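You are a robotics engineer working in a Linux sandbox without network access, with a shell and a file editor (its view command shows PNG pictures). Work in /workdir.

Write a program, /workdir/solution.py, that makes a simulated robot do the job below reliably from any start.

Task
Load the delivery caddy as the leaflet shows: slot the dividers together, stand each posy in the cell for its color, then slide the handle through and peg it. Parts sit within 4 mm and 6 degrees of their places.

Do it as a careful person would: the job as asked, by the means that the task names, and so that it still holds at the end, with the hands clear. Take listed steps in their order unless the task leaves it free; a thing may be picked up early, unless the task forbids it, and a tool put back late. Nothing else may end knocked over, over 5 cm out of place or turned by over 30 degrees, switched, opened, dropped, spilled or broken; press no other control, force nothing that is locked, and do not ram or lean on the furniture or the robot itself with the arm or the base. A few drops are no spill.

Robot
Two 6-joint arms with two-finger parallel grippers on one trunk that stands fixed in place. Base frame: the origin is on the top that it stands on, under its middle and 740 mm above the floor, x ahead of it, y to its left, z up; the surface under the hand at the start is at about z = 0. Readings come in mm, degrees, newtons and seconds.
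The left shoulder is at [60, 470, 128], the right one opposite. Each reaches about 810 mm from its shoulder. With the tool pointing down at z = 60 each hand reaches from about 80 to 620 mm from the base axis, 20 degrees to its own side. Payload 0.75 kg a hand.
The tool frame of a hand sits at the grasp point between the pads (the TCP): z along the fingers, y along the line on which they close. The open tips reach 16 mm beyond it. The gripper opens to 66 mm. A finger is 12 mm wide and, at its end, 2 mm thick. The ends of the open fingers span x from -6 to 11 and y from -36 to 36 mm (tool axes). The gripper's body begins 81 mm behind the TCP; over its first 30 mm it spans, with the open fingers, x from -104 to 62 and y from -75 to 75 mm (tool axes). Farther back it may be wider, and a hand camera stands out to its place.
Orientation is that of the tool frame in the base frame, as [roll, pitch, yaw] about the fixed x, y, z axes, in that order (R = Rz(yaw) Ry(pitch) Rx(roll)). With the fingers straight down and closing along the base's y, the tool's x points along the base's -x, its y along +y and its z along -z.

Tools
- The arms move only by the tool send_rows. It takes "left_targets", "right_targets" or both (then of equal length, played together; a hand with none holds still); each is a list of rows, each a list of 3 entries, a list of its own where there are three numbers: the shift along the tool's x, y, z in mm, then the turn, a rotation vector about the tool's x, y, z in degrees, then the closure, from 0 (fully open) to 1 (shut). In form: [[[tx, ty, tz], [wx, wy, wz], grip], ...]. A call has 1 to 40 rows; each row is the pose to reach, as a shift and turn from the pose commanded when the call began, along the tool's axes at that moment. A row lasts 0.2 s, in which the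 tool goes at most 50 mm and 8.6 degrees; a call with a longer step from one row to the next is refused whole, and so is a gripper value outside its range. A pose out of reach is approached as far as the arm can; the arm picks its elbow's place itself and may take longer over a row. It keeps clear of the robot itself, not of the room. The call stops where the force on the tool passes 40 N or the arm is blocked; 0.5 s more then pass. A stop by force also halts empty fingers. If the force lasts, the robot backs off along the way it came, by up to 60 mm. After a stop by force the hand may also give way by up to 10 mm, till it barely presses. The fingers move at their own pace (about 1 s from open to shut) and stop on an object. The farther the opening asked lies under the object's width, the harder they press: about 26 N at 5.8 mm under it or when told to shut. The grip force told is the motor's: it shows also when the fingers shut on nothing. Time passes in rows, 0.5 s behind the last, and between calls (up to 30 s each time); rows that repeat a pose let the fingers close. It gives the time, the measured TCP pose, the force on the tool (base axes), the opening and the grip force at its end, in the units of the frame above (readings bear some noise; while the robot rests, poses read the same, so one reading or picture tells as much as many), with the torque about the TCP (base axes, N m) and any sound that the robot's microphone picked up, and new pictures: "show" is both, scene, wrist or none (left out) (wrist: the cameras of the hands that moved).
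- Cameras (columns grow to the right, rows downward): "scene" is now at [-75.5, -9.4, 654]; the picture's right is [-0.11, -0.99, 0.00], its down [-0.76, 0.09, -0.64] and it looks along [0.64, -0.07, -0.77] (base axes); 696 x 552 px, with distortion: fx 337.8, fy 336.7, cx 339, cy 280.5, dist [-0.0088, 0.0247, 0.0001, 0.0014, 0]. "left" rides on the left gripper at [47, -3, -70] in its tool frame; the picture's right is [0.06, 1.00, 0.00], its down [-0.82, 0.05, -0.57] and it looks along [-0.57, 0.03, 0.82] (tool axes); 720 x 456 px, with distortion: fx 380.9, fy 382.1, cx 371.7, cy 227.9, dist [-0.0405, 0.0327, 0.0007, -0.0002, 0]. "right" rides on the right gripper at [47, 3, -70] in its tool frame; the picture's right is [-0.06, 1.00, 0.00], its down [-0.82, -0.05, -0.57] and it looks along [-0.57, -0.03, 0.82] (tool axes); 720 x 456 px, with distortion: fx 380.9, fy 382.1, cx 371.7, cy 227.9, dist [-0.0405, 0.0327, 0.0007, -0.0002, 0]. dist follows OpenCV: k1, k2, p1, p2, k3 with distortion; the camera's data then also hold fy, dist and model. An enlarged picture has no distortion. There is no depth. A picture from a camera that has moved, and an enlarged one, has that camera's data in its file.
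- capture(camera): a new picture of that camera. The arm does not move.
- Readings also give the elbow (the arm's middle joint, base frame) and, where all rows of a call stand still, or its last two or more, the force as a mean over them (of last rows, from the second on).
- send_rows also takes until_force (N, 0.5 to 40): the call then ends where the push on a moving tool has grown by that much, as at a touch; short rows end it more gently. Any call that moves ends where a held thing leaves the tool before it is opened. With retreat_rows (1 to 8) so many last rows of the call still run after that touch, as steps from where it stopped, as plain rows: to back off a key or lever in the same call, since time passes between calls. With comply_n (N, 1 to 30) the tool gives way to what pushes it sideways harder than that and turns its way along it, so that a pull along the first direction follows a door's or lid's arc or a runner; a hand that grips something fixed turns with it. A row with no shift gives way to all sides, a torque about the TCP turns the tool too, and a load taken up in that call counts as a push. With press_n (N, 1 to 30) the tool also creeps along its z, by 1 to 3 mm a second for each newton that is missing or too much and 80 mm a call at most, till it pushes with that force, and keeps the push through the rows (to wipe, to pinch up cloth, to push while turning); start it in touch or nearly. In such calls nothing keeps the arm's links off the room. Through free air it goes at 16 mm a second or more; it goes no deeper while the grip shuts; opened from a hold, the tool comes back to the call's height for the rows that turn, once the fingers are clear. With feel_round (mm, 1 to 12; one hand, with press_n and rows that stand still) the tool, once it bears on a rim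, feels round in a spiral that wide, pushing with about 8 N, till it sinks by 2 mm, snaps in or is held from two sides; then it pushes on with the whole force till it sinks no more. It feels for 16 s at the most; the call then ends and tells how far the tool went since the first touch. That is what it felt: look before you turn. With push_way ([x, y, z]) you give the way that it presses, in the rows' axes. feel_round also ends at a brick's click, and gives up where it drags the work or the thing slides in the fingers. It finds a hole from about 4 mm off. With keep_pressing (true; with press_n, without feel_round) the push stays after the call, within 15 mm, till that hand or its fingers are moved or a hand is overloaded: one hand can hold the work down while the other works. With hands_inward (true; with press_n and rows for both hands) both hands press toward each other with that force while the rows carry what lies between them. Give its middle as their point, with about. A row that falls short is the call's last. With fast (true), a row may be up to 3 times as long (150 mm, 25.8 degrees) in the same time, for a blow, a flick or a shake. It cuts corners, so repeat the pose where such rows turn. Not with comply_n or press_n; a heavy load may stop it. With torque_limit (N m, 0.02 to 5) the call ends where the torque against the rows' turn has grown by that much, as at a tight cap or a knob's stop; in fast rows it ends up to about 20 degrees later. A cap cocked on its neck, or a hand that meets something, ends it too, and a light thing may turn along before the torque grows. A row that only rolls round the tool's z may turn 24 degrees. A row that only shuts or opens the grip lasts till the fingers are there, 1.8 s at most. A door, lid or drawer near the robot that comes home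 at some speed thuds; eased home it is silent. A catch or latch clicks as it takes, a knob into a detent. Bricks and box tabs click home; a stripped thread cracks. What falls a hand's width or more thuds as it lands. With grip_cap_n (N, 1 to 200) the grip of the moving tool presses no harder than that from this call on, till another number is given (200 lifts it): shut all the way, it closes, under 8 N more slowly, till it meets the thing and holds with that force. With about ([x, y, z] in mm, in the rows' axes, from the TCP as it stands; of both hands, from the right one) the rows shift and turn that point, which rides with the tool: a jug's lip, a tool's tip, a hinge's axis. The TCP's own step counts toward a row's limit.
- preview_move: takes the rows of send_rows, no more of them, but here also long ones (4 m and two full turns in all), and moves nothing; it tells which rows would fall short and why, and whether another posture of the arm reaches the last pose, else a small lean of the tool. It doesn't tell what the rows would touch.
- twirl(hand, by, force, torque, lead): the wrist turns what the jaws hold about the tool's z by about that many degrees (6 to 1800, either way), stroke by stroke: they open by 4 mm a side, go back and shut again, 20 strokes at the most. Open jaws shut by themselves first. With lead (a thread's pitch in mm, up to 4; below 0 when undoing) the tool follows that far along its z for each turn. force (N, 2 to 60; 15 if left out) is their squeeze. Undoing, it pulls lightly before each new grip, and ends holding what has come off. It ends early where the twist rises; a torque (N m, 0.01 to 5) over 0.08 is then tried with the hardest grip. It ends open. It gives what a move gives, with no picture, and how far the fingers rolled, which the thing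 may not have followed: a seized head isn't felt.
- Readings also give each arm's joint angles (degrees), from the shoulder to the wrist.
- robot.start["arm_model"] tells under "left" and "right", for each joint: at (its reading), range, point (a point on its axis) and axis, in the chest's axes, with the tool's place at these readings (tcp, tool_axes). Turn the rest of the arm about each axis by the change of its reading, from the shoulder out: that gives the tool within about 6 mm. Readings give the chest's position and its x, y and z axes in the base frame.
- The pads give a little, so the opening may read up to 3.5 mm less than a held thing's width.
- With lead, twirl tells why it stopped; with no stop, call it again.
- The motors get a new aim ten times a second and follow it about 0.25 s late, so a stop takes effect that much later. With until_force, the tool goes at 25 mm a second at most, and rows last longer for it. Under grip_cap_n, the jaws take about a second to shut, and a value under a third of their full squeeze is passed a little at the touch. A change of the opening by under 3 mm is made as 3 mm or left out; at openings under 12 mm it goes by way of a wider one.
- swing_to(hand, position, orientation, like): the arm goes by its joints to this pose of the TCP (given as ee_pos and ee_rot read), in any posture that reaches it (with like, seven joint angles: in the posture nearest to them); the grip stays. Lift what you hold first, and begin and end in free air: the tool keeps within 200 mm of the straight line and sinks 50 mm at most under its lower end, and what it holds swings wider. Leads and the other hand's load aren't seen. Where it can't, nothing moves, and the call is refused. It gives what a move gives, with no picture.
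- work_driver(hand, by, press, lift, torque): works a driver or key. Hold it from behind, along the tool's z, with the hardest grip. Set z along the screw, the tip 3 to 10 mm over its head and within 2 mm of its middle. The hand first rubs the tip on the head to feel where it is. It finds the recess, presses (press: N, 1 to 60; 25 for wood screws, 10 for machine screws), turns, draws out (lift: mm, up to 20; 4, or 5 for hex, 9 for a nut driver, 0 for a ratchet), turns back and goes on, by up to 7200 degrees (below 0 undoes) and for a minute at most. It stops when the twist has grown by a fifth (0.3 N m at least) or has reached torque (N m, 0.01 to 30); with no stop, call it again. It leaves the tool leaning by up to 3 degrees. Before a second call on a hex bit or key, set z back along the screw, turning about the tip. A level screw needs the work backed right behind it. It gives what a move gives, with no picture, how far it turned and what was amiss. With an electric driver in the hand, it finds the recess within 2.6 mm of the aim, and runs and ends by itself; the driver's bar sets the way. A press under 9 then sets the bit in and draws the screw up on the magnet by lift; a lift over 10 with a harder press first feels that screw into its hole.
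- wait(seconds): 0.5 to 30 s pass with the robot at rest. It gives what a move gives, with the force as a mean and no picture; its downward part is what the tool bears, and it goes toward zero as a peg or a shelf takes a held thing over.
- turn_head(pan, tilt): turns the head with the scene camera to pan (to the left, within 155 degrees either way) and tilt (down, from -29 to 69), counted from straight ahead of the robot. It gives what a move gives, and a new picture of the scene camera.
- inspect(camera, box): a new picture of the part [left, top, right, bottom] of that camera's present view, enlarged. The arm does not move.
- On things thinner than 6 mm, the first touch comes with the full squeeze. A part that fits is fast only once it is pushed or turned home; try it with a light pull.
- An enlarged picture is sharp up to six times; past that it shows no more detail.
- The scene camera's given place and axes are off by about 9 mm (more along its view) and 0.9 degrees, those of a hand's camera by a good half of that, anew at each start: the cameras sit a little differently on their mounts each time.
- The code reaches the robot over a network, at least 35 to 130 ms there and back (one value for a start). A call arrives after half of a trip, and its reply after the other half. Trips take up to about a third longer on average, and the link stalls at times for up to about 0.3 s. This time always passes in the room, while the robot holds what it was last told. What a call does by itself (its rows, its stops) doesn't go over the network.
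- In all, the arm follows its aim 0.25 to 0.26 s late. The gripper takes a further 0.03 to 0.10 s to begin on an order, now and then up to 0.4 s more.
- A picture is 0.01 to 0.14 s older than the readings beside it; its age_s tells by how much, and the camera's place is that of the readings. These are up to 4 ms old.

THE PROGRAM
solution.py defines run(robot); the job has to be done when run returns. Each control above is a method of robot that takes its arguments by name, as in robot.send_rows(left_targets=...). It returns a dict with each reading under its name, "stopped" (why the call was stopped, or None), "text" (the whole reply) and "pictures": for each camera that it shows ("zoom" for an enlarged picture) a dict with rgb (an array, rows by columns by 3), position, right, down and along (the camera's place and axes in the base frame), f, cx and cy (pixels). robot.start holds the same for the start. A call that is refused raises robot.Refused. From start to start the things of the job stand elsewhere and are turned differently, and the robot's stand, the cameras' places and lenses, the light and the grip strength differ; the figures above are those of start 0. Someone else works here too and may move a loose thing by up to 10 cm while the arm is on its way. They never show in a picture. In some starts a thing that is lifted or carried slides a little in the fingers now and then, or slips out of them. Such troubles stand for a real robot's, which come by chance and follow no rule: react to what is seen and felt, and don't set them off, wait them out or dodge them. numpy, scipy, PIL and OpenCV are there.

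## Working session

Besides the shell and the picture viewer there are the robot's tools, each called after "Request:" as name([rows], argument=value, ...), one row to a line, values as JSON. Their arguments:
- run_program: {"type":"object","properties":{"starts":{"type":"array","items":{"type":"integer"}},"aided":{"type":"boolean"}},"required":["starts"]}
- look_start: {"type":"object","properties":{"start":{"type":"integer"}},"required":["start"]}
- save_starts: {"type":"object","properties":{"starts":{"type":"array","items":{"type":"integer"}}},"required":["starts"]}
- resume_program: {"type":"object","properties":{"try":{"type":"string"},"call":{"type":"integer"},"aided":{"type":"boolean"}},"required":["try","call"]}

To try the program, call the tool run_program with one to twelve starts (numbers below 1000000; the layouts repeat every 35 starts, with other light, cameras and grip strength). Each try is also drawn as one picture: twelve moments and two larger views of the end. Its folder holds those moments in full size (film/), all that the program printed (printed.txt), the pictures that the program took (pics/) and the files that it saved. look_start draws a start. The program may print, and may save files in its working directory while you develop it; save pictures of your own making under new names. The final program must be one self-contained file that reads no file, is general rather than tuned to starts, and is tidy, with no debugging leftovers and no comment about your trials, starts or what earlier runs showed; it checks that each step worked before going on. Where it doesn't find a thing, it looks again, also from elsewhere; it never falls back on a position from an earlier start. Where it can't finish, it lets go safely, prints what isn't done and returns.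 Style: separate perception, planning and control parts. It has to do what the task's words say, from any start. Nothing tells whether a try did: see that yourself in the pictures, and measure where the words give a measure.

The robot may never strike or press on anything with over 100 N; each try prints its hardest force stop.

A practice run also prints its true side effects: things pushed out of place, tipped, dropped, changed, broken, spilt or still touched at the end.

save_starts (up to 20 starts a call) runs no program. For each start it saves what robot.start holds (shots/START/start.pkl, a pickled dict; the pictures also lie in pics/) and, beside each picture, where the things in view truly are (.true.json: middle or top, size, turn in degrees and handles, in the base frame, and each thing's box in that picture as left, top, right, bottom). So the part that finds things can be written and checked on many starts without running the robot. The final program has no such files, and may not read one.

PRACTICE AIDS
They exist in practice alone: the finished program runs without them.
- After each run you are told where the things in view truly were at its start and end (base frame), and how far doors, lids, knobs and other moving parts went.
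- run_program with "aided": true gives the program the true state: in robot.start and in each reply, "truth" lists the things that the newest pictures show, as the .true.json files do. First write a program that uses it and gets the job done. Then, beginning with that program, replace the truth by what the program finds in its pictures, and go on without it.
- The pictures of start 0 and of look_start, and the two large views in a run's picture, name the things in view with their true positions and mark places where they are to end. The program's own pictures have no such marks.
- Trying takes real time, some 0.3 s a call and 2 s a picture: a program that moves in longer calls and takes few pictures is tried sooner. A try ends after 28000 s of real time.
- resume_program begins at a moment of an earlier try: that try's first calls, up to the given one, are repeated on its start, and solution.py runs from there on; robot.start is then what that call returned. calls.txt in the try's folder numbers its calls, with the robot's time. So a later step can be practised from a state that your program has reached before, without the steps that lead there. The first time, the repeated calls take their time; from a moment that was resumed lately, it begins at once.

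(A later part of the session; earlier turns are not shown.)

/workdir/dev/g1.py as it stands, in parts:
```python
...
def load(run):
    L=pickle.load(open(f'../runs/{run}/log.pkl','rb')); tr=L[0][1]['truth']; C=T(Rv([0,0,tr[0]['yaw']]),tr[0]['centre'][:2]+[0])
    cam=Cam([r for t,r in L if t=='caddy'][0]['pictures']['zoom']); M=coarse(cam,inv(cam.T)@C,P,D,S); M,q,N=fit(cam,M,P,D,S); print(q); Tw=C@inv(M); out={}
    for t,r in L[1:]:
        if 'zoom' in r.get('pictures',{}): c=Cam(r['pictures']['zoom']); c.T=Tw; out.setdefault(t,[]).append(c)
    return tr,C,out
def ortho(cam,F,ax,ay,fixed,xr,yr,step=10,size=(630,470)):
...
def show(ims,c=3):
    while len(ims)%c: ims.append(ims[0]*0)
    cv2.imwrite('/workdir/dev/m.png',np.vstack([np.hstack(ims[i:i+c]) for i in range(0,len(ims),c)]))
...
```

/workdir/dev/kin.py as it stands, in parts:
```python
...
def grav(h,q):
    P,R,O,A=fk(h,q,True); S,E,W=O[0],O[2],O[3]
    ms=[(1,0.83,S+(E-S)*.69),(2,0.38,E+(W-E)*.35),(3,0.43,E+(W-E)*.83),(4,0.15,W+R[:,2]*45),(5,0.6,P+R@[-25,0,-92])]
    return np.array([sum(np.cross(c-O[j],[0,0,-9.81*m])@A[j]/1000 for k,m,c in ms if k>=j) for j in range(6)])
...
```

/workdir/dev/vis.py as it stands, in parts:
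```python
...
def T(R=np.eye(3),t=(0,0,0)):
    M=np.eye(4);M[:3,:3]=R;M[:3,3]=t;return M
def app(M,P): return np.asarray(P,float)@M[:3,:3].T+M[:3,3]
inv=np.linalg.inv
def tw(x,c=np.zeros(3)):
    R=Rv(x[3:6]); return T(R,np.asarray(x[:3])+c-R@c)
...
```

View /workdir/dev/m.png

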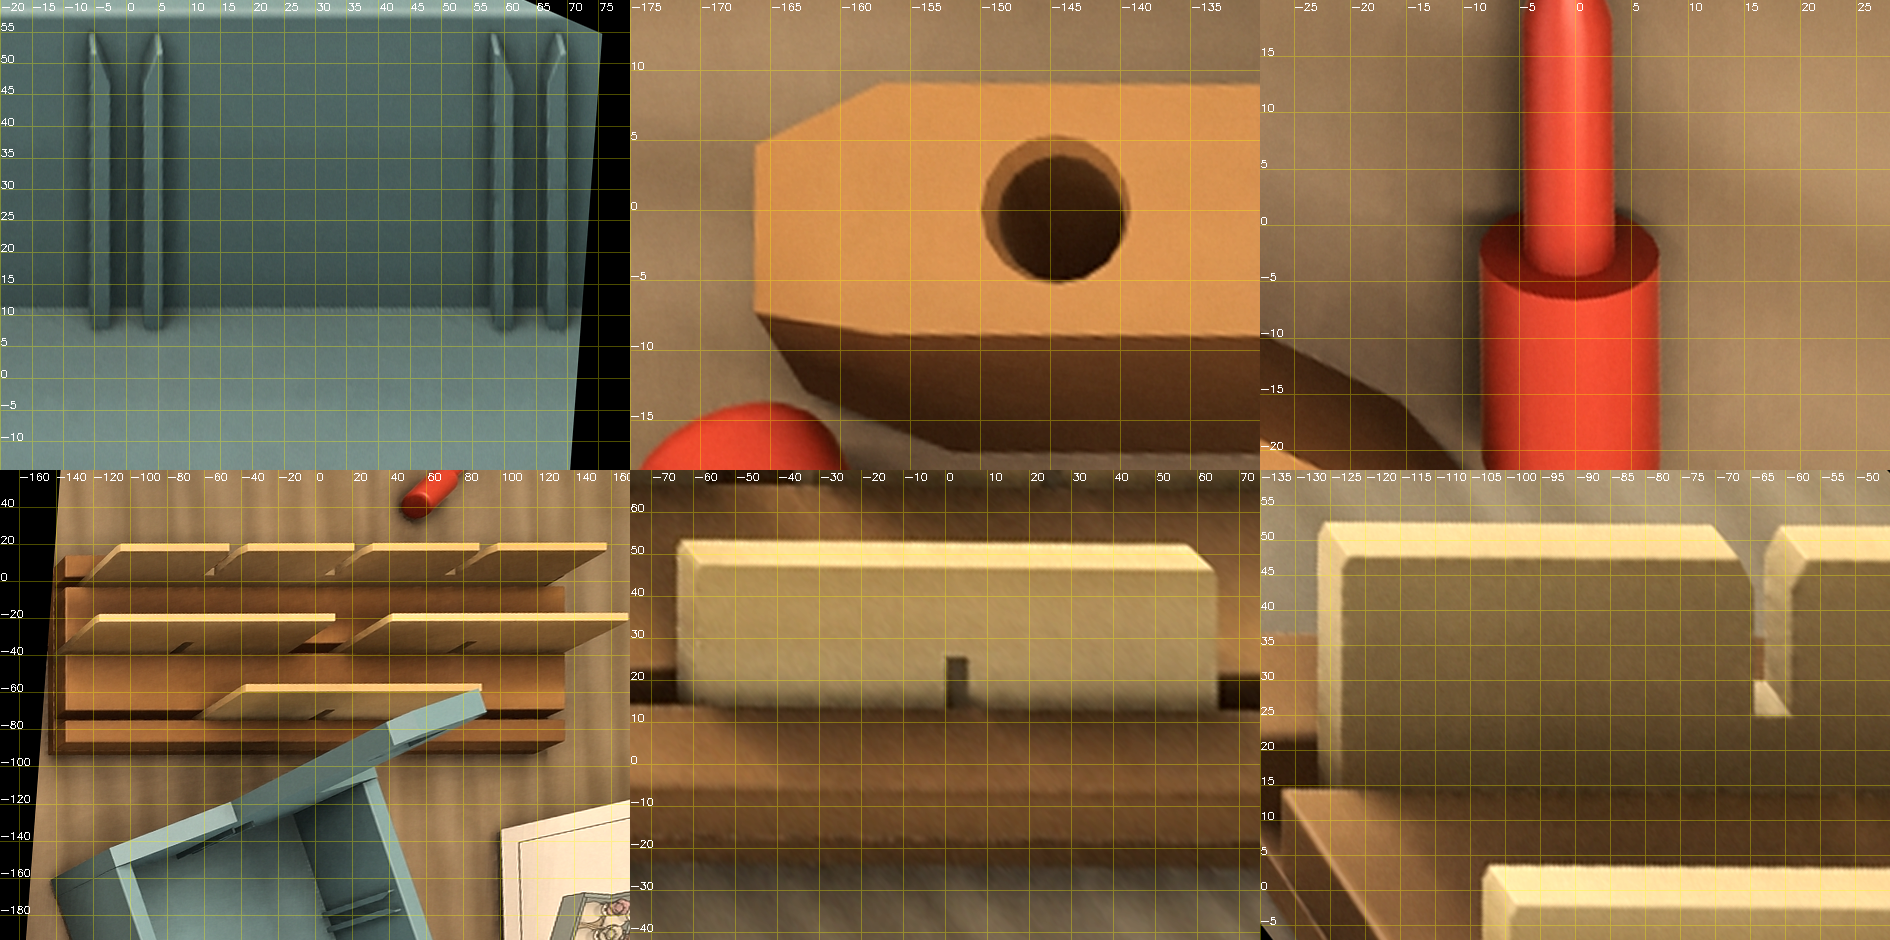

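```bash
cd /workdir/dev; cat > g2.py <<'E'
from g1 import *; from kin import *
tr,C,o=load('004_start0'); L=pickle.load(open('../runs/004_start0/log.pkl','rb')); rs=[r for t,r in L if t=='grip']
def tool(r):
    q=ik('left',r['left_ee_pos'],Rm(r['left_ee_rot'])); P,R=fk('left',q+[0.51,-0.16,-0.3,-1.94,0.48,-0.47]+np.array([0,-.03,.04,0,0,0])*grav('left',q)); return inv(tw([-.11,.22,4.59,-.33,-.51,-.19],C[:3,3]))@T(R,P)
ims=[]
for r,c in zip(rs,o['grip']): print(app(inv(tool(r)),c.T[:3,3]))
Fl=T(np.diag([1,1,-1.]))
ims=[ortho(o['grip'][0],tool(rs[0])@Fl,1,2,12,(-90,90),(-25,125),10,(900,750)),ortho(o['grip'][1],tool(rs[1])@Fl,0,2,-45,(-115,70),(-25,125),10,(900,750))]
show(ims,2)
tr,C,o=load('007_start30'); ims=[]
ps=[t for t in tr if t['name']=='table posy']
tr2,C2,o2=load('007_start2'); ps2=[t for t in tr2 if t['name']=='table posy']
for t,c in ((ps2[1],o2['posy'][1]),(ps2[0],o2['posy'][0]),(ps[1],o['posy'][1])):
    d=np.array(t['centre'])-c.T[:3,3]; print(np.degrees(np.arctan2(d[2],np.hypot(*d[:2]))));ims.append(ortho(c,T(Rz(np.arctan2(d[1],d[0])),t['centre'][:2]+[0]),1,2,0,(-50,50),(-50,170),10,(600,900)))
a=cv2.imread('m.png'); cv2.imwrite('m.png',np.vstack([a,np.hstack(ims)]))
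E
python3 g2.py
```

```text
0.9117911791179117
[ 315.91702917 -148.92861709 -376.62085133]
[-152.43359807 -307.82823892 -370.44810109]
[-307.49259577  162.18913484 -366.23123095]
0.845945945945946
0.8198198198198198
-40.30350062096767
-48.0737863357549
-65.95773308134879
```

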